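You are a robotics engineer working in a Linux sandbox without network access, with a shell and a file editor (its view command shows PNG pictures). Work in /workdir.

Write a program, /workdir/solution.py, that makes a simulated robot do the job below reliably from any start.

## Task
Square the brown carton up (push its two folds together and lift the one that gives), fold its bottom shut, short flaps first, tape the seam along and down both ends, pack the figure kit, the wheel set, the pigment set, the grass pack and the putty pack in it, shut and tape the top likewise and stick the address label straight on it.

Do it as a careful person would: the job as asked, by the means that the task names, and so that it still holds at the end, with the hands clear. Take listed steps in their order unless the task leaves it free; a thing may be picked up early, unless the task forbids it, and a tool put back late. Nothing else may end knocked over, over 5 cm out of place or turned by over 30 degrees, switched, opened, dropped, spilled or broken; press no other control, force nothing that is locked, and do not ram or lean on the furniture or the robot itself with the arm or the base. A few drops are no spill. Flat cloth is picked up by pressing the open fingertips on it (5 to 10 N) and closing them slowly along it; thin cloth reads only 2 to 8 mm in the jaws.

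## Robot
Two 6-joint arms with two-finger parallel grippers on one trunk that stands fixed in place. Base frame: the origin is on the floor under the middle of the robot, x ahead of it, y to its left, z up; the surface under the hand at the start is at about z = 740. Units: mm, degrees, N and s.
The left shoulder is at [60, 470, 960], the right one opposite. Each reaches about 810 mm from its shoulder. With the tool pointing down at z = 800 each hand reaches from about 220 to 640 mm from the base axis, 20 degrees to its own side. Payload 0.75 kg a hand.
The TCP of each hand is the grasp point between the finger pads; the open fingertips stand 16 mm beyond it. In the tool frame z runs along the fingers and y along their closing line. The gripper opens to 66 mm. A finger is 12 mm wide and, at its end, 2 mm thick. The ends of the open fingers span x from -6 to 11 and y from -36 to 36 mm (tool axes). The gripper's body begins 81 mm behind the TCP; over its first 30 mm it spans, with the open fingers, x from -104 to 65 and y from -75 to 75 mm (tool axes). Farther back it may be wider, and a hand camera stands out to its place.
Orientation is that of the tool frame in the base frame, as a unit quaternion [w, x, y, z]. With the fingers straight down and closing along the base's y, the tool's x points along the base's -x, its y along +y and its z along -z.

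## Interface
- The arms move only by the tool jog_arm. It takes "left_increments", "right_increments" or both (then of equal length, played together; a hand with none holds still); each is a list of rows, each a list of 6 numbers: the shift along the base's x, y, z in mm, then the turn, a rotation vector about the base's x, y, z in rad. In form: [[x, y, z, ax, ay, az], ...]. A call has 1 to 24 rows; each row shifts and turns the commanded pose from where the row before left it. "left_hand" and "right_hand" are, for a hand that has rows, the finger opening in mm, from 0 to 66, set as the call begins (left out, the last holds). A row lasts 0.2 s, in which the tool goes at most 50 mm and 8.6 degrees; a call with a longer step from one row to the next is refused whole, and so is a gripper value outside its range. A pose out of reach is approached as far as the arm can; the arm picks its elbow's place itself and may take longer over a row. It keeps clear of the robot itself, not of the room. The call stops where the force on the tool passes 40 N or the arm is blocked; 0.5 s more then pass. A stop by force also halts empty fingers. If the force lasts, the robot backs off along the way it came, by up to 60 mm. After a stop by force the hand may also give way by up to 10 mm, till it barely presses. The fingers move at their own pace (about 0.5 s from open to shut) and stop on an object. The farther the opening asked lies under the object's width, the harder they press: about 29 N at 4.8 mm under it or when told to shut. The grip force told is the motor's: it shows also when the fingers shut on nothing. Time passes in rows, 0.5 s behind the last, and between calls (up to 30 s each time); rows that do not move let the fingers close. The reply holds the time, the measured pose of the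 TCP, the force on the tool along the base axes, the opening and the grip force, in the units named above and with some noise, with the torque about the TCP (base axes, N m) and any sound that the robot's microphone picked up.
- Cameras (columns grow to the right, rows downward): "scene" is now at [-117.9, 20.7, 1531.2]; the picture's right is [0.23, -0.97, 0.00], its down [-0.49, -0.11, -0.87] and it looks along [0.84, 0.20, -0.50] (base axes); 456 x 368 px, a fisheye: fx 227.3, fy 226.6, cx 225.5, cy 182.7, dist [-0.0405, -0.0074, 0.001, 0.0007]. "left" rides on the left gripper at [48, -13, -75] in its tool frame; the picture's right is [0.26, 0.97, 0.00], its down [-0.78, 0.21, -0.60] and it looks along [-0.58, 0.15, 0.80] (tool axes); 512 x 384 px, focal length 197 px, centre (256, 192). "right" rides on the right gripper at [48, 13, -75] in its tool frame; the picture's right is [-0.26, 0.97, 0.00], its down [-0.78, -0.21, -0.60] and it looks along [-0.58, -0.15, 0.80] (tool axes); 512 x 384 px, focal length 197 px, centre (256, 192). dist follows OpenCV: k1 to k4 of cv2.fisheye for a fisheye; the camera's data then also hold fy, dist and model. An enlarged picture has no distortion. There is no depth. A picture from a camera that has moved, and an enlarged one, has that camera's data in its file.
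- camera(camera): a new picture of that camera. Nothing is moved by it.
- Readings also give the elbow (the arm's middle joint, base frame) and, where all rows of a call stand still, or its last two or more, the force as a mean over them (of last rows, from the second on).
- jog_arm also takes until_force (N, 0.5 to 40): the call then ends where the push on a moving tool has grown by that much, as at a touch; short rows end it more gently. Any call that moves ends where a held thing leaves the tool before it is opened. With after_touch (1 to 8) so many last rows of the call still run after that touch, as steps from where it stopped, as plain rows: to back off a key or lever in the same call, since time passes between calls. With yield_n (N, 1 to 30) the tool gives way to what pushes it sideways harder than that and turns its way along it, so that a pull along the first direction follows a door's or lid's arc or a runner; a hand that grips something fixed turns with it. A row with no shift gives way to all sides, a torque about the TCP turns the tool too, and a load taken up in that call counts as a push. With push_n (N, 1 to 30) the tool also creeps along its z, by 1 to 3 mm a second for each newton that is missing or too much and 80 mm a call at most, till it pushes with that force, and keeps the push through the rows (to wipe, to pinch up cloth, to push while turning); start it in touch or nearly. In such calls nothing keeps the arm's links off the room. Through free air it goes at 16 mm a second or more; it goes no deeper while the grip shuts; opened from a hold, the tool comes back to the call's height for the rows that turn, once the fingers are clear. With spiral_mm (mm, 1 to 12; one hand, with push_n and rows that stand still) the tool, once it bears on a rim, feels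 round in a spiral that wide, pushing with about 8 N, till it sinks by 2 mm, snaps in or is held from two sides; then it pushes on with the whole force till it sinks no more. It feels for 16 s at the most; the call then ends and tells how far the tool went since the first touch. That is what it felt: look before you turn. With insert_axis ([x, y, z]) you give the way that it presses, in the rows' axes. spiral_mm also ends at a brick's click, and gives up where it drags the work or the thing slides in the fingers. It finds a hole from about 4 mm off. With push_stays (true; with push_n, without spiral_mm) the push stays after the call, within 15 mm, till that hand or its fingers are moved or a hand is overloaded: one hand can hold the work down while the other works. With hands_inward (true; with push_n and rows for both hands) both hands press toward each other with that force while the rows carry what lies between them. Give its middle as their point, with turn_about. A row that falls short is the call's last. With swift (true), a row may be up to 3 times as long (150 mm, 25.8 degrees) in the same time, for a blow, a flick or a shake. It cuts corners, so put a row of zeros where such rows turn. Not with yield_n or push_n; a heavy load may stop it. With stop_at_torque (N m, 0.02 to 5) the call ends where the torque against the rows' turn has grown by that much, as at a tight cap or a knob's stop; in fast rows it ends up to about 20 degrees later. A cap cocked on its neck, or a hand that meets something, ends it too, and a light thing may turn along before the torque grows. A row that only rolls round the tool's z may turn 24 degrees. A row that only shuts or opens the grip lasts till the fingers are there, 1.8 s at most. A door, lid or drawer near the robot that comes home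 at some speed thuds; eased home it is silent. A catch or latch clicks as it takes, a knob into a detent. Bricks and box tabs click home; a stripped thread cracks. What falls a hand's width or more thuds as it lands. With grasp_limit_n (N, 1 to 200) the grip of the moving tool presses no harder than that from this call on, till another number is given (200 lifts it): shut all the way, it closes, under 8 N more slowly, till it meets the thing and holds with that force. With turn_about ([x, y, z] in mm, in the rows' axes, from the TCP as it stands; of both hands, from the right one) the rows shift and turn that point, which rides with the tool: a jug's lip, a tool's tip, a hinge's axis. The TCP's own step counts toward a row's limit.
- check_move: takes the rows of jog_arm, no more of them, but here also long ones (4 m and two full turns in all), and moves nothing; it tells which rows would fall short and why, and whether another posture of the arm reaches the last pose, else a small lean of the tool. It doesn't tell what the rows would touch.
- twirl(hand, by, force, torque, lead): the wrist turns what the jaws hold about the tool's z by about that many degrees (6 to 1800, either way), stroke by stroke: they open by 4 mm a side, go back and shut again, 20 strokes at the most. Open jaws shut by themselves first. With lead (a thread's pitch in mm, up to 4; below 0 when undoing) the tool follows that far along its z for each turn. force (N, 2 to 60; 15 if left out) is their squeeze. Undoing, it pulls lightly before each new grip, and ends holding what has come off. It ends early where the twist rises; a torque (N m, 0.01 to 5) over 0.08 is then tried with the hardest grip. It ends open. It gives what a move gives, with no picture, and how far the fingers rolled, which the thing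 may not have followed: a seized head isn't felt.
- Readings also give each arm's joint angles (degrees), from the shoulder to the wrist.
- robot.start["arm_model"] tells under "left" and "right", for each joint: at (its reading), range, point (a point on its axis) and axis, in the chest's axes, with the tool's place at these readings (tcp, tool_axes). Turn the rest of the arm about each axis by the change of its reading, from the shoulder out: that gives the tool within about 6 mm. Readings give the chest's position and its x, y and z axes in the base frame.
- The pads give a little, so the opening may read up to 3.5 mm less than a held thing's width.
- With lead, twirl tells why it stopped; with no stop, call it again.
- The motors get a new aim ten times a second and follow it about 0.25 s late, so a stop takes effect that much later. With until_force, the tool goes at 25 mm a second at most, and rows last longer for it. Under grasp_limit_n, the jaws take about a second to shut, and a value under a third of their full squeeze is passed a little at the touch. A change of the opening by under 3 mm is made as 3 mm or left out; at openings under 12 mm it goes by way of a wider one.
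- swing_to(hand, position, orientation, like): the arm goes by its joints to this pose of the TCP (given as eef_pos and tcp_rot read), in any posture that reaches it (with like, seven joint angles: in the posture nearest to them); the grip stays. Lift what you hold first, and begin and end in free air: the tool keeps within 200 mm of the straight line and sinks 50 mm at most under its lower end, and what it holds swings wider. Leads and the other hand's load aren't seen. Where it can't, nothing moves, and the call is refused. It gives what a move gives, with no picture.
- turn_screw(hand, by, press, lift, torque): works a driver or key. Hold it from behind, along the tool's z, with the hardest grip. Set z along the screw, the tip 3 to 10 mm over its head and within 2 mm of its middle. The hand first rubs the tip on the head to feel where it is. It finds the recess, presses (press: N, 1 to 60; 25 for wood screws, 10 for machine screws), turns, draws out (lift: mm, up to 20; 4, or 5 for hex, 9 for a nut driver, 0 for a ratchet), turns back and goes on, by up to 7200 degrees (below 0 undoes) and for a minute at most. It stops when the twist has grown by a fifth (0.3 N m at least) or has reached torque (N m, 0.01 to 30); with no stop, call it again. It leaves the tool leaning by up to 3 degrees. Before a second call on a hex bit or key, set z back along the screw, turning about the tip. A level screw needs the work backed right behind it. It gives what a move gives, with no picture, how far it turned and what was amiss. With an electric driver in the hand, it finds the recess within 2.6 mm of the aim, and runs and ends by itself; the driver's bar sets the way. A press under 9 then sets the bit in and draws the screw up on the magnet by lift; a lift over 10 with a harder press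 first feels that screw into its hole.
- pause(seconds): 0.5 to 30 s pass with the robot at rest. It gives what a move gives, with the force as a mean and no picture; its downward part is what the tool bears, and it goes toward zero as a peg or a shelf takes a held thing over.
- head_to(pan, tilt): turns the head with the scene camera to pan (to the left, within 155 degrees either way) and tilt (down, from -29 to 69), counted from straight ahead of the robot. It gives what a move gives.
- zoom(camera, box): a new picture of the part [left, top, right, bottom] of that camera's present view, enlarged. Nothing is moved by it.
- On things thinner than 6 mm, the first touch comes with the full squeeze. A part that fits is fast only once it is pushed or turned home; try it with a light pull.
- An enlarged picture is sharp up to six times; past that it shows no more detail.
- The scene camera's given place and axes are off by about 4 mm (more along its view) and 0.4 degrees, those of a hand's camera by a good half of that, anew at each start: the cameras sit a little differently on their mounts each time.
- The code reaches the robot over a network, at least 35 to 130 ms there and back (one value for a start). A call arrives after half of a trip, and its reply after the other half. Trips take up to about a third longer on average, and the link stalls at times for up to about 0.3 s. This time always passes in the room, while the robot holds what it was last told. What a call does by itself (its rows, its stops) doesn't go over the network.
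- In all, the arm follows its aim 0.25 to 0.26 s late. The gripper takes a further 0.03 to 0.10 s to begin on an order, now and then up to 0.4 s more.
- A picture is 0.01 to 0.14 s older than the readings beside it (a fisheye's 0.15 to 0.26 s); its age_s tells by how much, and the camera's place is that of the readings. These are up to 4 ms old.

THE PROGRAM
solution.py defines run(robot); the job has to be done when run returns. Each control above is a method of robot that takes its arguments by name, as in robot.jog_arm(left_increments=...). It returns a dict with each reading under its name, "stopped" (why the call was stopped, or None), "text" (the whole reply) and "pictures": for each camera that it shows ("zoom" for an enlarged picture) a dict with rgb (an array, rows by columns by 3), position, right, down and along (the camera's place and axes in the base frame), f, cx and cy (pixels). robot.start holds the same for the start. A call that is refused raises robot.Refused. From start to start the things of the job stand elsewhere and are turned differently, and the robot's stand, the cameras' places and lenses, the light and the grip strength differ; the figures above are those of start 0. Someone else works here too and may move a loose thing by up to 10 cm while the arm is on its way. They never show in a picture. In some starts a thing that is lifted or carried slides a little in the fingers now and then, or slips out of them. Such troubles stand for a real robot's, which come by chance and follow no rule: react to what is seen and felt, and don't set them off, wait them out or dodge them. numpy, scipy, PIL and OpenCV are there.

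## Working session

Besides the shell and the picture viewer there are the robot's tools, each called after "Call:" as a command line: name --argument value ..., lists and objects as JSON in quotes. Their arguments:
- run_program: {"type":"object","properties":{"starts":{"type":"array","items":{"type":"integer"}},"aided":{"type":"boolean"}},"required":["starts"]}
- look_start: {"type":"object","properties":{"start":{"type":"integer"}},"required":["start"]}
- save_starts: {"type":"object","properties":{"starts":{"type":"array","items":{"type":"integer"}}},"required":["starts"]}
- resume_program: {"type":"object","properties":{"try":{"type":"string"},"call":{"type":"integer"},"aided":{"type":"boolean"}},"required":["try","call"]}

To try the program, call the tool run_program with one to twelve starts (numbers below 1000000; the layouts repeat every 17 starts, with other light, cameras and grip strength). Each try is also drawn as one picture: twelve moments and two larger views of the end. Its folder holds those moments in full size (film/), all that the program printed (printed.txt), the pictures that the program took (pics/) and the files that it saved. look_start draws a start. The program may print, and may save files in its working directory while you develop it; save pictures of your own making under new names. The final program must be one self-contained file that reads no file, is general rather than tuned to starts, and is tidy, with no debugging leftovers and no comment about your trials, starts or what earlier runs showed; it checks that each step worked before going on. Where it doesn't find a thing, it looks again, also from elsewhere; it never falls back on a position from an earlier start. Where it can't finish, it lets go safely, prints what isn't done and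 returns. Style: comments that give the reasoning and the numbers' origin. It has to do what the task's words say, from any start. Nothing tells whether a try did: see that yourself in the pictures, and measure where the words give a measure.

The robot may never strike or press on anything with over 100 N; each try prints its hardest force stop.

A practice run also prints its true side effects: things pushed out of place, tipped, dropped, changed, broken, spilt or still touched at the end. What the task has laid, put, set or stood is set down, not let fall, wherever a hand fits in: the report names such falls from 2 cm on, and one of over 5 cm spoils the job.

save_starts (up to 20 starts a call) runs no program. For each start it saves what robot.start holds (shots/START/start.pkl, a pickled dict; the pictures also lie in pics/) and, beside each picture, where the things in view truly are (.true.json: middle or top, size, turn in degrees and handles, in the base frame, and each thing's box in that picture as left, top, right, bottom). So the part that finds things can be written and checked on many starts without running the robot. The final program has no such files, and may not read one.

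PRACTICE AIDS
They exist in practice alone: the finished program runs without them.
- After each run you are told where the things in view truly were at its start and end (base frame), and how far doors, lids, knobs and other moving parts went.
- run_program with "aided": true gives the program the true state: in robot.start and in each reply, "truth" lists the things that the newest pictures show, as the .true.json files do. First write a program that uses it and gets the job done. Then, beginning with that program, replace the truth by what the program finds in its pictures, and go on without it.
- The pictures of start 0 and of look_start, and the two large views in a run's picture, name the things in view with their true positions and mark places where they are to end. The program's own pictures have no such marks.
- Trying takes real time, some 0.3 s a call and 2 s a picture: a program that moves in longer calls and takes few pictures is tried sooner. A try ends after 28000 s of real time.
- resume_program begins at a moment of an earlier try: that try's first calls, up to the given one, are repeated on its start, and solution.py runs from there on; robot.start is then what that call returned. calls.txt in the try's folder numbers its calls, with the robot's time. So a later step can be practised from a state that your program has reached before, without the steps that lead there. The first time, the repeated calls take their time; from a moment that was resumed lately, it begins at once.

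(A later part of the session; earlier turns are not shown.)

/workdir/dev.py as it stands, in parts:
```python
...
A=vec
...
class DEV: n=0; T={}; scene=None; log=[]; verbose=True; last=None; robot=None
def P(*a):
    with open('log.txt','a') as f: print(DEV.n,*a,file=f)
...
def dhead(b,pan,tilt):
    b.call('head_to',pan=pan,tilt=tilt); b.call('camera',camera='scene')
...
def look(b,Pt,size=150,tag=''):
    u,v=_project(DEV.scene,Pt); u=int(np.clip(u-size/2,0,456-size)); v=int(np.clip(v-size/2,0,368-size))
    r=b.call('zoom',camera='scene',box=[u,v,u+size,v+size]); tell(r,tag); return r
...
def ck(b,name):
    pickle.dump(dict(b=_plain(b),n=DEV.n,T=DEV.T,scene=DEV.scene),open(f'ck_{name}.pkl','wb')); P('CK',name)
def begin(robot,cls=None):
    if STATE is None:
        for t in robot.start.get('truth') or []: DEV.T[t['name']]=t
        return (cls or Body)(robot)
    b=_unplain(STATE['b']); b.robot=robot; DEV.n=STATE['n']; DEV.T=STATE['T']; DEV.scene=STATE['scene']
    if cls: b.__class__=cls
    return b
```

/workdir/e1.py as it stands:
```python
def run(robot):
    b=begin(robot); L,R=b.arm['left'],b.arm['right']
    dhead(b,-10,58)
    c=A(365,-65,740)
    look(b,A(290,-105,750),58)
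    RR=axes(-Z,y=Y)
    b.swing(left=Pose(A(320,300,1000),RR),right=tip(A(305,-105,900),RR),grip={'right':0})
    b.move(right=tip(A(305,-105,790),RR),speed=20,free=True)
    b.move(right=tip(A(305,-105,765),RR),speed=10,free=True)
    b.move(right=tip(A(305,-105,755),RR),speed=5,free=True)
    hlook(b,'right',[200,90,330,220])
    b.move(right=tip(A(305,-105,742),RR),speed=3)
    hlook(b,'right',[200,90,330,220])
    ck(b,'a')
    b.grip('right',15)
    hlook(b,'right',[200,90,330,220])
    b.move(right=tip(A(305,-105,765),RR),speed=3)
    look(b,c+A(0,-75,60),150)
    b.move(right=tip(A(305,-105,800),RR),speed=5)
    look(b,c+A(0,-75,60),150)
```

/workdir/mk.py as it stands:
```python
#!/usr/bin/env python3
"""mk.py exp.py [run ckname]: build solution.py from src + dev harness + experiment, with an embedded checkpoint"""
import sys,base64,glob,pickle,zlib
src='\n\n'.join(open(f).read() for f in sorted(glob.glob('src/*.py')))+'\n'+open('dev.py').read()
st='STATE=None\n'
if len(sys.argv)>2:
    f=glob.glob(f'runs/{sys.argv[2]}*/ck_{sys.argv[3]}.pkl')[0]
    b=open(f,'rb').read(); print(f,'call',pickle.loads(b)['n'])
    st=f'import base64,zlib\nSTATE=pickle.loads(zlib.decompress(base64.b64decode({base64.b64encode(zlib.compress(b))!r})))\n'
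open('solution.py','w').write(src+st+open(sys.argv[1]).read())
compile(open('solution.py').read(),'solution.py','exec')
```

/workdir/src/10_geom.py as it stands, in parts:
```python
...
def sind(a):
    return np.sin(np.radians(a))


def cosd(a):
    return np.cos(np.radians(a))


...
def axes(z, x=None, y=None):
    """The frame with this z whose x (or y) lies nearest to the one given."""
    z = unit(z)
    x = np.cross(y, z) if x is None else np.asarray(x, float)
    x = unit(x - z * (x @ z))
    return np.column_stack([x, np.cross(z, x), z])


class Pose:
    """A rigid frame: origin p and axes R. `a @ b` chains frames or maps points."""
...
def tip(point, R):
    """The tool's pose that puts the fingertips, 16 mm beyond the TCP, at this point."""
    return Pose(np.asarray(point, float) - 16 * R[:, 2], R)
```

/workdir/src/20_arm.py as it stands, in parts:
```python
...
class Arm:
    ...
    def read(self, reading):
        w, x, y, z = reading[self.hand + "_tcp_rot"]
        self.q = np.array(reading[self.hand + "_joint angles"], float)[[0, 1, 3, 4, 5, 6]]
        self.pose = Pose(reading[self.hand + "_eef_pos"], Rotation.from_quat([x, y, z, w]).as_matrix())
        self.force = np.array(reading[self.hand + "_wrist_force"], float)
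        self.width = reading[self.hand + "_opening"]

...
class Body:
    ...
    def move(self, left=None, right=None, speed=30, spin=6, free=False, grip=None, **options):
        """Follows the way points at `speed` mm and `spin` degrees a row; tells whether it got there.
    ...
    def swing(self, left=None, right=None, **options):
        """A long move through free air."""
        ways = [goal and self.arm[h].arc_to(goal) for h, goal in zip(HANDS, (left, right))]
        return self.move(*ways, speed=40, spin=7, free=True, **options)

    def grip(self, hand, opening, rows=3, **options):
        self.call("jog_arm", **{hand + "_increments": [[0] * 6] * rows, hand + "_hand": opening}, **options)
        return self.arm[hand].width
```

Call:
run_program --starts '[0]' --aided true

```text
start 0: the program ran to its end; ended at 16 s after 16 calls; force stops 0; side effects: none; picture: runs/014_start0/film.png
truly, at the start (base frame, mm): brown carton middle [365.0, -65.0, 742.0], turned -90.0 degrees; figure kit middle [318.0, 117.0, 753.0], turned 177.0 degrees; brown carton inside top [325.0, -65.0, 818.0], turned -90.0 degrees; wheel set middle [320.0, 228.0, 755.0], turned 90.0 degrees; pigment set middle [486.0, 243.0, 757.0], turned -48.0 degrees; grass pack middle [476.0, 85.0, 752.0], turned -24.0 degrees; putty pack middle [620.0, 138.0, 754.0], turned 61.0 degrees; address label middle [580.0, -10.0, 815.0], turned -90.0 degrees; brown carton back bottom flap middle [281.0, -215.0, 751.0], turned to 0.0 degrees (shut 90.0, open 0.0); brown carton back wall middle [365.0, -215.0, 751.0], turned to 178.0 degrees (shut 90.0, open 0.0); brown carton front bottom flap middle [281.0, -65.0, 742.0], turned to 0.0 degrees (shut 90.0, open 0.0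); brown carton left bottom flap middle [285.0, -30.0, 748.0], turned to 0.0 degrees (shut 90.0, open 0.0); brown carton left wall middle [365.0, -30.0, 748.0], turned to 2.0 degrees (shut 90.0, open 0.0); brown carton back top flap middle [449.0, -215.0, 751.0], turned to 0.0 degrees (shut 90.0, open 0.0); brown carton front top flap middle [449.0, -65.0, 742.0], turned to 0.0 degrees (shut 90.0, open 0.0); brown carton left top flap middle [445.0, -30.0, 748.0], turned to 0.0 degrees (shut 90.0, open 0.0)
truly, at the end (base frame, mm): brown carton middle [364.0, -71.0, 742.0], turned -89.0 degrees; figure kit middle [318.0, 117.0, 753.0], turned 177.0 degrees; brown carton inside top [324.0, -71.0, 818.0], turned -89.0 degrees; wheel set middle [320.0, 228.0, 755.0], turned 90.0 degrees; pigment set middle [486.0, 243.0, 757.0], turned -48.0 degrees; grass pack middle [476.0, 85.0, 752.0], turned -24.0 degrees; putty pack middle [620.0, 138.0, 754.0], turned 61.0 degrees; address label middle [580.0, -10.0, 815.0], turned -90.0 degrees; brown carton front bottom flap middle [280.0, -72.0, 742.0], turned to -0.0 degrees (shut 90.0, open 0.0); brown carton left bottom flap middle [283.0, -37.0, 748.0], turned to 0.4 degrees (shut 90.0, open 0.0); brown carton left wall middle [363.0, -36.0, 748.0], turned to 2.0 degrees (shut 90.0, open 0.0); brown carton back bottom flap middle [283.0, -222.0, 751.0], turned to 0.0 degrees (shut 90.0, open 0.0); brown carton back wall middle [367.0, -221.0, 751.0], turned to 178.0 degrees (shut 90.0, open 0.0); brown carton front top flap middle [448.0, -69.0, 742.0], turned to 0.0 degrees (shut 90.0, open 0.0); brown carton left top flap middle [443.0, -34.0, 748.0], turned to 0.0 degrees (shut 90.0, open 0.0); brown carton back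 top flap middle [451.0, -219.0, 751.0], turned to 0.0 degrees (shut 90.0, open 0.0)
truly, parts that move: brown carton back bottom flap turns from 90 (shut) to 0 (open) degrees: 0 at the start, 0 to 0 on the way, 0 at the end; brown carton back wall turns from 90 (shut) to 0 (open) degrees: 178 at the start, 178 to 178 on the way, 178 at the end; brown carton front bottom flap turns from 90 (shut) to 0 (open) degrees: 0 at the start, 0 to 0 on the way, -0 at the end; brown carton left bottom flap turns from 90 (shut) to 0 (open) degrees: 0 at the start, 0 to 0.4 on the way, 0.4 at the end; brown carton left wall turns from 90 (shut) to 0 (open) degrees: 2 at the start, 2 to 2 on the way, 2 at the end; brown carton back top flap turns from 90 (shut) to 0 (open) degrees: 0 at the start, 0 to 0 on the way, 0 at the end; brown carton front top flap turns from 90 (shut) to 0 (open) degrees: 0 at the start, 0 to 0 on the way, 0 at the end; brown carton left top flap turns from 90 (shut) to 0 (open) degrees: 0 at the start, 0 to 0 on the way, 0 at the end
```

```bash
cd /workdir; N=6 W=130 ./L 3 456
```

```text
/workdir/runs/014_start0/
3 T  C[365, -65, 742] yaw-90 tilt0 In[325, -65, 818] bB=0 bt=0 bw=178 fB=0 ft=0 lB=0 lw=2 rB=-0
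4 l [ 323  300 1000] e [ 2.8 -0.5 -0.4] [0 0 0] F [ 8 -6  2] o 66.0 q [ 33  -7 110   0  77  33]
4 r [ 305 -104  912] e [ 0.2  1.  -3.7] [0 1 0] F [2 1 4] o 0.0 q [56 21 90  0 70 56]
5 r [ 303 -105  803] e [-1.9  0.3 -2.6] [0 0 0] F [2 2 4] o 0.0 q [56 30 98  0 52 56]
6 r [ 304 -104  780] e [-1.   1.  -0.9] [0 0 0] F [1 2 5] o 0.0 q [56 33 98  0 49 56]
7 r [ 304 -104  770] e [-1.1  1.  -1. ] [0 0 0] F [1 1 5] o 0.0 q [56 35 98  0 48 56]
8 T  C[365, -65, 742] yaw-90 tilt0 In[325, -65, 818] bB=0 bt=0 bw=178 fB=-0 ft=0 lB=0 lt=0 lw=2
9 r [ 305 -102  770] e [ 0.   2.5 11.9] [0 0 0] F [-5 -6 27] o 0.0 q [56 35 98  0 47 56]
10 T  C[366, -64, 742] yaw-90 tilt0 In[326, -64, 818] bB=0 bt=0 bw=178 fB=0 ft=-0 lB=0 lt=0 lw=2
10 CK a
11 r grip 15 -> 15.2
12 T  C[366, -66, 742] yaw-90 tilt0 In[327, -67, 818] bB=0 bt=0 bw=178 fB=0 ft=0 lB=0 lt=0 lw=2
13 r [ 303 -106  776] e [-2.1 -1.1 -5.1] [-1  0  0] F [ 3  5 -7] o 14.9 q [56 34 98  0 49 57]
14 T  C[364, -71, 742] yaw-89 tilt0 In[324, -71, 818] bB=0 bt=0 bw=178 fB=-0 ft=0 lB=0 lt=0 lw=2
15 r [ 304 -105  812] e [-1.2 -0.4 -4.3] [-1  0  0] F [ 0  0 -6] o 14.9 q [56 30 97  0 54 56]
16 T  C[364, -71, 742] yaw-89 tilt0 In[324, -71, 818] bB=0 bt=0 bw=178 fB=-0 ft=0 lB=0 lt=0 lw=2
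```

View /workdir/v/a.png

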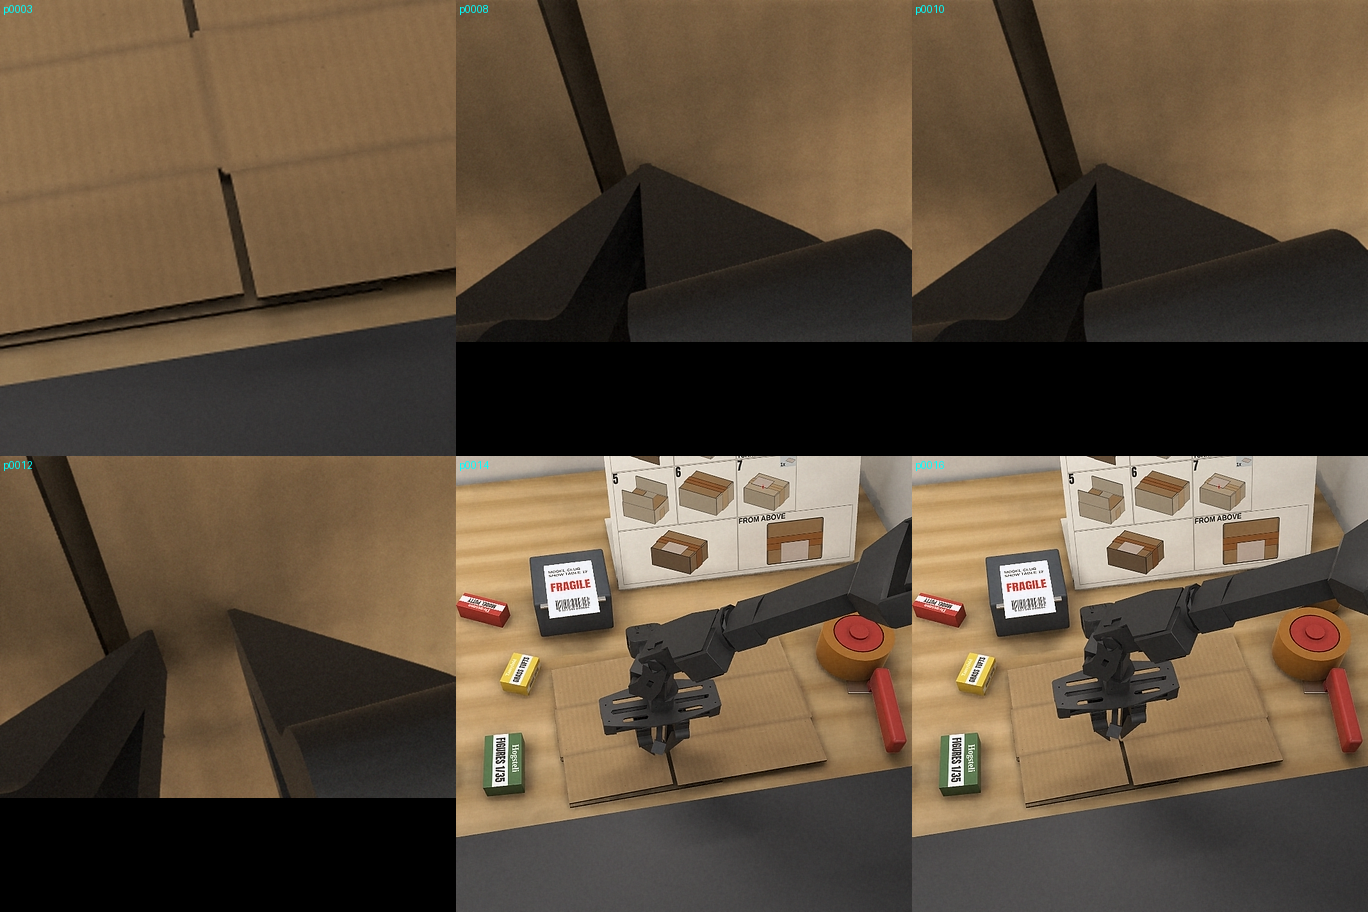

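```bash
cd /workdir; sed -i 's/A(305,-105,/A(305,-110.5,/g; s/    look(b,A(290,-105,750),58)//; s/-110.5,742/-110.5,745/' e1.py; python3 mk.py e1.py
```

```text
(no output)
```

Call:
run_program --starts '[0]' --aided true

```text
start 0: the program ran to its end; ended at 20 s after 15 calls; force stops 0; side effects: show carton left bottom is still touched; show carton back bottom is still touched; picture: runs/015_start0/film.png
truly, at the start (base frame, mm): brown carton middle [365.0, -65.0, 742.0], turned -90.0 degrees; figure kit middle [318.0, 117.0, 753.0], turned 177.0 degrees; brown carton inside top [325.0, -65.0, 818.0], turned -90.0 degrees; wheel set middle [320.0, 228.0, 755.0], turned 90.0 degrees; pigment set middle [486.0, 243.0, 757.0], turned -48.0 degrees; grass pack middle [476.0, 85.0, 752.0], turned -24.0 degrees; putty pack middle [620.0, 138.0, 754.0], turned 61.0 degrees; address label middle [580.0, -10.0, 815.0], turned -90.0 degrees; brown carton back bottom flap middle [281.0, -215.0, 751.0], turned to 0.0 degrees (shut 90.0, open 0.0); brown carton back wall middle [365.0, -215.0, 751.0], turned to 178.0 degrees (shut 90.0, open 0.0); brown carton front bottom flap middle [281.0, -65.0, 742.0], turned to 0.0 degrees (shut 90.0, open 0.0); brown carton left bottom flap middle [285.0, -30.0, 748.0], turned to 0.0 degrees (shut 90.0, open 0.0); brown carton left wall middle [365.0, -30.0, 748.0], turned to 2.0 degrees (shut 90.0, open 0.0); brown carton back top flap middle [449.0, -215.0, 751.0], turned to 0.0 degrees (shut 90.0, open 0.0); brown carton front top flap middle [449.0, -65.0, 742.0], turned to 0.0 degrees (shut 90.0, open 0.0); brown carton left top flap middle [445.0, -30.0, 748.0], turned to 0.0 degrees (shut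 90.0, open 0.0)
truly, at the end (base frame, mm): brown carton middle [365.0, -60.0, 768.0], turned -89.0 degrees; figure kit middle [318.0, 117.0, 753.0], turned 177.0 degrees; brown carton inside top [325.0, -79.0, 842.0], turned -89.0 degrees; wheel set middle [320.0, 228.0, 755.0], turned 90.0 degrees; pigment set middle [486.0, 243.0, 757.0], turned -48.0 degrees; grass pack middle [476.0, 85.0, 752.0], turned -24.0 degrees; putty pack middle [620.0, 138.0, 754.0], turned 61.0 degrees; address label middle [580.0, -10.0, 815.0], turned -90.0 degrees; brown carton front bottom flap middle [281.0, -62.0, 768.0], turned to 0.1 degrees (shut 90.0, open 0.0); brown carton left bottom flap middle [284.0, -31.0, 797.0], turned to -0.3 degrees (shut 90.0, open 0.0); brown carton left wall middle [364.0, -29.0, 797.0], turned to 13.4 degrees (shut 90.0, open 0.0); brown carton back bottom flap middle [284.0, -213.0, 773.0], turned to -2.6 degrees (shut 90.0, open 0.0); brown carton back wall middle [368.0, -211.0, 771.0], turned to 166.6 degrees (shut 90.0, open 0.0); brown carton right bottom flap middle [288.0, -244.0, 742.0], turned to 0.1 degrees (shut 90.0, open 0.0); brown carton front top flap middle [448.0, -59.0, 768.0], turned to 0.0 degrees (shut 90.0, open 0.0); brown carton left top flap middle [444.0, -27.0, 797.0], turned to 0.0 degrees (shut 90.0, open 0.0)
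truly, parts that move: brown carton back bottom flap turns from 90 (shut) to 0 (open) degrees: 0 at the start, -2.6 to 0.3 on the way, -2.6 at the end; brown carton back wall turns from 90 (shut) to 0 (open) degrees: 178 at the start, 166.6 to 178 on the way, 166.6 at the end; brown carton front bottom flap turns from 90 (shut) to 0 (open) degrees: 0 at the start, 0 to 0.1 on the way, 0.1 at the end; brown carton left bottom flap turns from 90 (shut) to 0 (open) degrees: 0 at the start, -0.5 to 0.4 on the way, -0.3 at the end; brown carton left wall turns from 90 (shut) to 0 (open) degrees: 2 at the start, 2 to 13.4 on the way, 13.4 at the end; brown carton back top flap turns from 90 (shut) to 0 (open) degrees: 0 at the start, 0 to 0 on the way, 0 at the end; brown carton front top flap turns from 90 (shut) to 0 (open) degrees: 0 at the start, 0 to 0 on the way, 0 at the end; brown carton left top flap turns from 90 (shut) to 0 (open) degrees: 0 at the start, 0 to 0 on the way, 0 at the end
```

```bash
cd /workdir; N=4 W=130 ./L 4 340
```

```text
/workdir/runs/015_start0/
3 l [323 300 999] e [ 2.7 -0.1 -0.8] [0 0 0] F [ 8 -6  2] o 66.0 q [ 33  -7 110   0  77  33]
3 r [ 305 -109  912] e [-0.1  1.1 -3.9] [0 0 0] F [2 1 4] o 0.0 q [56 20 91  0 69 56]
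4 r [ 303 -110  804] e [-1.8  0.8 -1.7] [0 0 0] F [2 1 4] o 0.0 q [56 30 98  0 52 56]
5 r [ 303 -110  779] e [-1.8  1.  -1.9] [0 0 0] F [1 2 4] o 0.0 q [56 33 99  0 48 56]
6 r [ 304 -110  770] e [-1.   0.6 -1. ] [0 0 0] F [0 0 4] o 0.0 q [56 34 99  0 47 56]
7 T  C[365, -65, 742] yaw-90 tilt0 In[325, -65, 818] bB=0 bt=0 bw=178 fB=0 ft=0 lB=0 lt=0 lw=2
8 r [ 305 -110  764] e [0.1 0.5 3.3] [0 0 0] F [ 0 -2 11] o 0.0 q [ 56  35 100   0  46  56]
9 T  C[366, -64, 742] yaw-90 tilt0 In[326, -64, 818] bB=0 bt=0 bw=178 fB=-0 ft=0 lB=0 lt=0 lw=2
9 CK a
10 r grip 15 -> 0.0
11 T  C[366, -64, 742] yaw-90 tilt0 In[326, -64, 818] bB=0 bt=0 bw=178 fB=-0 ft=0 lB=0 lt=0 lw=2
12 r [ 304 -113  776] e [-1.1 -2.7 -5.3] [-1  0  0] F [ 2  4 -8] o 0.0 q [ 56  33 100   0  48  56]
13 T  C[363, -66, 742] yaw-88 tilt0 In[323, -68, 819] bB=-0 bw=174 fB=0 ft=0 lB=-0 lt=0 lw=6 rB=-0
14 r [ 305 -112  811] e [-0.2 -1.3 -5.4] [-1  0  0] F [ 0  0 -9] o 0.0 q [56 29 98  0 53 56]
15 T  C[365, -60, 768] yaw-89 tilt13 In[325, -79, 842] bB=-3 bw=167 fB=0 ft=0 lB=-0 lt=0 lw=13 rB=0
```

View /workdir/v/a.png

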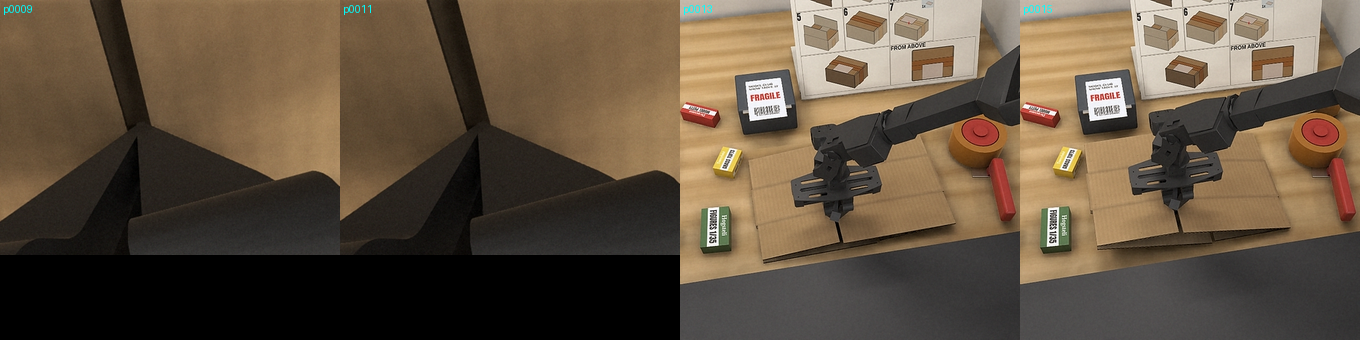

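```bash
cd /workdir
cat > e2.py <<'E'
def run(robot):
    b=begin(robot); L,R=b.arm['left'],b.arm['right']
    c=A(365,-65,740)
    RR=axes(-Z,y=Y)
    b.grip('right',15)
    b.move(right=tip(A(305,-110.5,830),RR),speed=5)
    look(b,c+A(0,-75,60),150)
    b.move(right=tip(A(305,-110.5,800),RR),speed=5)
    b.grip('right',0)
    b.move(right=tip(A(305,-110.5,900),RR),speed=15)
    look(b,c+A(0,-75,60),150)
    P(DEV.T['brown carton'],DEV.T['brown carton back wall'])
    RL=axes(A(0,-sind(17),-cosd(17)),-Y); RR=axes(A(0,sind(17),-cosd(17)),Y)
    b.swing(left=tip(c+A(0,126,150),RL),right=tip(c+A(0,-280,150),RR),grip={'left':30,'right':30})
    look(b,c+A(0,-75,60),150)
    ck(b,'a')
E
python3 mk.py e2.py 015 a
```

```text
runs/015_start0/ck_a.pkl call 9
```

Call:
resume_program --try "015_start0" --call 9 --aided true

```text
start 0: the program ran to its end; ended at 35 s after 9 calls; force stops 0; side effects: show carton back bottom is still touched; show carton left bottom is still touched; picture: runs/016_start0/film.png
truly, at the start (base frame, mm): brown carton middle [365.0, -65.0, 742.0], turned -90.0 degrees; figure kit middle [318.0, 117.0, 753.0], turned 177.0 degrees; brown carton inside top [325.0, -65.0, 818.0], turned -90.0 degrees; wheel set middle [320.0, 228.0, 755.0], turned 90.0 degrees; pigment set middle [486.0, 243.0, 757.0], turned -48.0 degrees; grass pack middle [476.0, 85.0, 752.0], turned -24.0 degrees; putty pack middle [620.0, 138.0, 754.0], turned 61.0 degrees; address label middle [580.0, -10.0, 815.0], turned -90.0 degrees; brown carton back bottom flap middle [281.0, -215.0, 751.0], turned to 0.0 degrees (shut 90.0, open 0.0); brown carton back wall middle [365.0, -215.0, 751.0], turned to 178.0 degrees (shut 90.0, open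 0.0); brown carton front bottom flap middle [281.0, -65.0, 742.0], turned to 0.0 degrees (shut 90.0, open 0.0); brown carton left bottom flap middle [285.0, -30.0, 748.0], turned to 0.0 degrees (shut 90.0, open 0.0); brown carton left wall middle [365.0, -30.0, 748.0], turned to 2.0 degrees (shut 90.0, open 0.0); brown carton back top flap middle [449.0, -215.0, 751.0], turned to 0.0 degrees (shut 90.0, open 0.0); brown carton front top flap middle [449.0, -65.0, 742.0], turned to 0.0 degrees (shut 90.0, open 0.0); brown carton left top flap middle [445.0, -30.0, 748.0], turned to 0.0 degrees (shut 90.0, open 0.0)
truly, at the end (base frame, mm): brown carton middle [446.0, -378.0, 859.0], turned -170.0 degrees; figure kit middle [318.0, 117.0, 753.0], turned 177.0 degrees; brown carton inside top [398.0, -367.0, 930.0], turned -170.0 degrees; wheel set middle [320.0, 228.0, 755.0], turned 90.0 degrees; pigment set middle [486.0, 243.0, 757.0], turned -48.0 degrees; grass pack middle [476.0, 85.0, 752.0], turned -24.0 degrees; putty pack middle [620.0, 138.0, 754.0], turned 61.0 degrees; address label middle [580.0, -10.0, 815.0], turned -90.0 degrees; brown carton front bottom flap middle [420.0, -300.0, 877.0], turned to -0.1 degrees (shut 90.0, open 0.0); brown carton left bottom flap middle [441.0, -308.0, 921.0], turned to -1.9 degrees (shut 90.0, open 0.0); brown carton left wall middle [466.0, -381.0, 902.0], turned to 18.7 degrees (shut 90.0, open 0.0); brown carton back bottom flap middle [276.0, -341.0, 847.0], turned to -7.1 degrees (shut 90.0, open 0.0); brown carton back wall middle [304.0, -417.0, 825.0], turned to 161.3 degrees (shut 90.0, open 0.0); brown carton right bottom flap middle [259.0, -340.0, 799.0], turned to 0.3 degrees (shut 90.0, open 0.0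); brown carton left top flap middle [491.0, -455.0, 885.0], turned to 0.0 degrees (shut 90.0, open 0.0); brown carton front top flap middle [472.0, -455.0, 840.0], turned to -0.0 degrees (shut 90.0, open 0.0)
truly, parts that move: brown carton back bottom flap turns from 90 (shut) to 0 (open) degrees: 0 at the start, -7.2 to 0.3 on the way, -7.1 at the end; brown carton back wall turns from 90 (shut) to 0 (open) degrees: 178 at the start, 161.3 to 178 on the way, 161.3 at the end; brown carton front bottom flap turns from 90 (shut) to 0 (open) degrees: 0 at the start, -0.1 to 0.1 on the way, -0.1 at the end; brown carton left bottom flap turns from 90 (shut) to 0 (open) degrees: 0 at the start, -1.9 to 0.4 on the way, -1.9 at the end; brown carton left wall turns from 90 (shut) to 0 (open) degrees: 2 at the start, 2 to 18.7 on the way, 18.7 at the end; brown carton back top flap turns from 90 (shut) to 0 (open) degrees: 0 at the start, 0 to 0 on the way, 0 at the end; brown carton front top flap turns from 90 (shut) to 0 (open) degrees: 0 at the start, 0 to 0 on the way, -0 at the end; brown carton left top flap turns from 90 (shut) to 0 (open) degrees: 0 at the start, 0 to 0 on the way, 0 at the end
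```

```bash
cd /workdir; N=4 W=430 ./L 3 400
```

```text
/workdir/runs/016_start0/
10 r grip 15 -> 0.0
11 r [ 305 -112  841] e [-0.3 -2.  -5. ] [-1  0  0] F [ 1  0 -8] o 0.0 q [56 26 97  0 58 56]
12 T  C[365, -57, 803] yaw-89 tilt22 In[326, -86, 875] bB=-4 bw=166 fB=0 ft=0 lB=0 lt=0 lw=14 rB=0
13 r [ 305 -111  816] e [ 0.2 -0.5 -0.5] [0 0 0] F [0 1 4] o 0.0 q [56 28 98  0 53 56]
14 r grip 0 -> 0.0
15 r [ 305 -112  910] e [ 0.2 -1.2 -5.9] [-1  0  0] F [ 1  1 -8] o 0.0 q [56 20 92  0 69 56]
16 T  C[366, -55, 870] yaw-90 tilt25 In[327, -87, 940] bB=-6 bw=165 fB=0 ft=0 lB=-0 lt=0 lw=15 rB=0
16 {'name': 'brown carton', 'centre': [366.0, -55.0, 870.0], 'size': [220.0, 91.0, 4.0], 'yaw': -90.0, 'tilt': 25, 'foot_top_z': [821.0, 919.0], 'n': 16} {'name': 'brown carton back wall', 'centre': [365.0, -204.0, 848.0], 'moves': 'turns', 'axis': [-1.0, 0.0, 0.02], 'pivot': [365.0, -303.0, 799.0], 'now': 164.7, 'shut_open': [90.0, 0.0], 'n': 16}
17 l [364  64 906] e [-1.3 -1.7  0.2] [0 0 0] F [-7  9  0] o 30.1 q [ 49  25  86  13  57 132]
17 r [ 374 -348  912] e [9.3 1.9 6.7] [ 1 -3  2] F [17  4  5] o 0.0 q [ 11   0 122  22  54  86]
18 T  C[446, -378, 859] yaw-170 tilt35 In[398, -367, 930] bB=-7 bw=161 fB=-0 ft=-0 lB=-2 lt=0 lw=19 rB=0
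18 CK a
```

View /workdir/v/a.png

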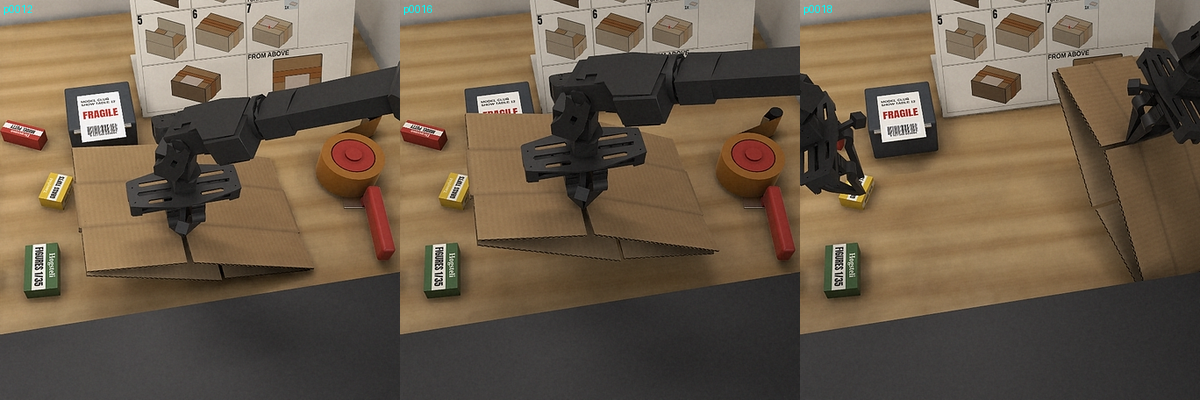

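```bash
cd /workdir; cat > e1.py <<'E'
def run(robot):
    b=begin(robot); L,R=b.arm['left'],b.arm['right']
    dhead(b,-10,58)
    c=A(365,-65,740)
    RR=axes(-Z,y=Y); S=lambda z:tip(A(305,-110.5,z),RR)
    b.swing(left=Pose(A(320,300,1000),RR),right=S(900),grip={'right':0})
    b.move(right=S(790),speed=20,free=True)
    b.move(right=S(765),speed=10,free=True)
    b.move(right=S(755),speed=5,free=True)
    ck(b,'a')
    b.move(right=S(750.5),speed=2)
    b.grip('right',15)
    b.move(right=S(800),speed=5)
    look(b,c+A(0,-75,60),150)
    b.move(right=S(785),speed=5)
    look(b,c+A(0,-75,60),150)
    b.grip('right',0)
    look(b,c+A(0,-75,60),150)
    b.move(right=S(830),speed=15)
    look(b,c+A(0,-75,60),150)
    ck(b,'b')
E
python3 mk.py e1.py
```

```text
(no output)
```

Call:
run_program --starts '[0]' --aided true

```text
start 0: the program ran to its end; ended at 23 s after 16 calls; force stops 0; side effects: none; picture: runs/017_start0/film.png
truly, at the start (base frame, mm): brown carton middle [365.0, -65.0, 742.0], turned -90.0 degrees; figure kit middle [318.0, 117.0, 753.0], turned 177.0 degrees; brown carton inside top [325.0, -65.0, 818.0], turned -90.0 degrees; wheel set middle [320.0, 228.0, 755.0], turned 90.0 degrees; pigment set middle [486.0, 243.0, 757.0], turned -48.0 degrees; grass pack middle [476.0, 85.0, 752.0], turned -24.0 degrees; putty pack middle [620.0, 138.0, 754.0], turned 61.0 degrees; address label middle [580.0, -10.0, 815.0], turned -90.0 degrees; brown carton back bottom flap middle [281.0, -215.0, 751.0], turned to 0.0 degrees (shut 90.0, open 0.0); brown carton back wall middle [365.0, -215.0, 751.0], turned to 178.0 degrees (shut 90.0, open 0.0); brown carton front bottom flap middle [281.0, -65.0, 742.0], turned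 to 0.0 degrees (shut 90.0, open 0.0); brown carton left bottom flap middle [285.0, -30.0, 748.0], turned to 0.0 degrees (shut 90.0, open 0.0); brown carton left wall middle [365.0, -30.0, 748.0], turned to 2.0 degrees (shut 90.0, open 0.0); brown carton back top flap middle [449.0, -215.0, 751.0], turned to 0.0 degrees (shut 90.0, open 0.0); brown carton front top flap middle [449.0, -65.0, 742.0], turned to 0.0 degrees (shut 90.0, open 0.0); brown carton left top flap middle [445.0, -30.0, 748.0], turned to 0.0 degrees (shut 90.0, open 0.0)
truly, at the end (base frame, mm): brown carton middle [365.0, -58.0, 742.0], turned -88.0 degrees; figure kit middle [318.0, 117.0, 753.0], turned 177.0 degrees; brown carton inside top [326.0, -59.0, 819.0], turned -88.0 degrees; wheel set middle [320.0, 228.0, 755.0], turned 90.0 degrees; pigment set middle [486.0, 243.0, 757.0], turned -48.0 degrees; grass pack middle [476.0, 85.0, 752.0], turned -24.0 degrees; putty pack middle [620.0, 138.0, 754.0], turned 61.0 degrees; address label middle [580.0, -10.0, 815.0], turned -90.0 degrees; brown carton front bottom flap middle [281.0, -60.0, 742.0], turned to 0.2 degrees (shut 90.0, open 0.0); brown carton left bottom flap middle [284.0, -25.0, 749.0], turned to -0.9 degrees (shut 90.0, open 0.0); brown carton left wall middle [364.0, -23.0, 748.0], turned to 2.0 degrees (shut 90.0, open 0.0); brown carton back bottom flap middle [286.0, -210.0, 752.0], turned to -1.0 degrees (shut 90.0, open 0.0); brown carton back wall middle [370.0, -207.0, 751.0], turned to 178.0 degrees (shut 90.0, open 0.0); brown carton right bottom flap middle [291.0, -245.0, 745.0], turned to 0.6 degrees (shut 90.0, open 0.0); brown carton front top flap middle [449.0, -55.0, 742.0], turned to -0.0 degrees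 (shut 90.0, open 0.0); brown carton left top flap middle [444.0, -20.0, 748.0], turned to 0.1 degrees (shut 90.0, open 0.0)
truly, parts that move: brown carton back bottom flap turns from 90 (shut) to 0 (open) degrees: 0 at the start, -2.9 to 0.5 on the way, -1 at the end; brown carton back wall turns from 90 (shut) to 0 (open) degrees: 178 at the start, 167 to 178 on the way, 178 at the end; brown carton front bottom flap turns from 90 (shut) to 0 (open) degrees: 0 at the start, 0 to 0.3 on the way, 0.2 at the end; brown carton left bottom flap turns from 90 (shut) to 0 (open) degrees: 0 at the start, -1.3 to 0.4 on the way, -0.9 at the end; brown carton left wall turns from 90 (shut) to 0 (open) degrees: 2 at the start, 2 to 13 on the way, 2 at the end; brown carton back top flap turns from 90 (shut) to 0 (open) degrees: 0 at the start, 0 to 0 on the way, 0 at the end; brown carton front top flap turns from 90 (shut) to 0 (open) degrees: 0 at the start, 0 to 0 on the way, -0 at the end; brown carton left top flap turns from 90 (shut) to 0 (open) degrees: 0 at the start, 0 to 0.1 on the way, 0.1 at the end
```

```bash
cd /workdir; N=4 W=130 ./L 3 400 | tail -12
```

```text
6 CK a
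7 r [ 304 -112  766] e [-1.1 -1.2 -0.5] [0 0 0] F [-1 -3  6] o 0.0 q [ 56  34 100   0  47  56]
8 r grip 15 -> 0.0
9 r [ 304 -111  811] e [-0.6 -0.7 -5. ] [-1  0  0] F [ 0  0 -9] o 1.2 q [56 29 98  0 54 56]
10 T  C[365, -60, 767] yaw-88 tilt12 In[325, -78, 841] bB=-3 bw=167 fB=0 ft=0 lB=-1 lt=0 lw=13 rB=-0
11 r [ 305 -110  801] e [0.3 0.7 0.2] [0 0 0] F [1 3 5] o 0.9 q [56 30 99  0 51 56]
12 T  C[366, -59, 762] yaw-88 tilt10 In[326, -74, 837] bB=-3 bw=170 fB=0 ft=0 lB=-1 lt=0 lw=10 rB=1
13 r grip 0 -> 0.0
14 T  C[365, -58, 742] yaw-88 tilt0 In[326, -59, 819] bB=-1 bw=178 fB=0 ft=-0 lB=-1 lt=0 lw=2 rB=1
15 r [ 305 -111  842] e [-0.2 -0.5 -3.6] [0 0 0] F [ 1  0 -7] o 0.0 q [56 26 97  0 58 56]
16 T  C[365, -58, 742] yaw-88 tilt0 In[326, -59, 819] bB=-1 bw=178 fB=0 ft=-0 lB=-1 lt=0 lw=2 rB=1
16 CK b
```

```bash
cd /workdir && ls && cat src/10_geom.py
```

```text
L
dev.py
e1.py
e2.py
e3.py
env.py
lib0.py
mk.py
mos.py
pics
runs
shots
solution.py
src
start0
t.py
v
import cv2
import numpy as np
from scipy import ndimage
from scipy.optimize import least_squares
from scipy.spatial.transform import Rotation

X, Y, Z = np.eye(3)
HANDS = ("left", "right")


class Trouble(Exception):
    """A step can't be finished; the message tells which."""


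# ---------------------------------------------------------------- geometry

def vec(*v):
    return np.array(v, float)


def unit(v):
    return np.asarray(v, float) / np.linalg.norm(v)


def sind(a):
    return np.sin(np.radians(a))


def cosd(a):
    return np.cos(np.radians(a))


def wrap(a, period=360.0):
    return (a + period / 2) % period - period / 2


def heading(v):
    return np.degrees(np.arctan2(v[1], v[0]))


def rx(a):
    c, s = cosd(a), sind(a)
    return np.array([[1, 0, 0], [0, c, -s], [0, s, c]])


def ry(a):
    c, s = cosd(a), sind(a)
    return np.array([[c, 0, s], [0, 1, 0], [-s, 0, c]])


def rz(a):
    c, s = cosd(a), sind(a)
    return np.array([[c, -s, 0], [s, c, 0], [0, 0, 1]])


def turn(rotvec):
    """The rotation matrix of a rotation vector in degrees."""
    return cv2.Rodrigues(np.radians(np.asarray(rotvec, float)))[0]


def turn_of(R):
    return np.degrees(Rotation.from_matrix(R).as_rotvec())


def axes(z, x=None, y=None):
    """The frame with this z whose x (or y) lies nearest to the one given."""
    z = unit(z)
    x = np.cross(y, z) if x is None else np.asarray(x, float)
    x = unit(x - z * (x @ z))
    return np.column_stack([x, np.cross(z, x), z])


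class Pose:
    """A rigid frame: origin p and axes R. `a @ b` chains frames or maps points."""

    def __init__(self, p=(0, 0, 0), R=np.eye(3)):
        self.p, self.R = np.array(p, float), np.array(R, float)

    def __matmul__(self, other):
        if isinstance(other, Pose):
            return Pose(self.p + self.R @ other.p, self.R @ other.R)
        return np.asarray(other, float) @ self.R.T + self.p

    def __add__(self, shift):
        return Pose(self.p + shift, self.R)

    def inv(self):
        return Pose(-self.R.T @ self.p, self.R.T)

    def toward(self, other, t):
        return Pose(self.p + t * (other.p - self.p), turn(t * turn_of(other.R @ self.R.T)) @ self.R)

    def nudged(self, step):
        """Shifted by step[:3] (mm) and turned by step[3:] (degrees), both in the outer axes."""
        return Pose(self.p + step[:3], turn(step[3:]) @ self.R)

    def step_to(self, other):
        return np.r_[other.p - self.p, turn_of(other.R @ self.R.T)]


def tip(point, R):
    """The tool's pose that puts the fingertips, 16 mm beyond the TCP, at this point."""
    return Pose(np.asarray(point, float) - 16 * R[:, 2], R)
```

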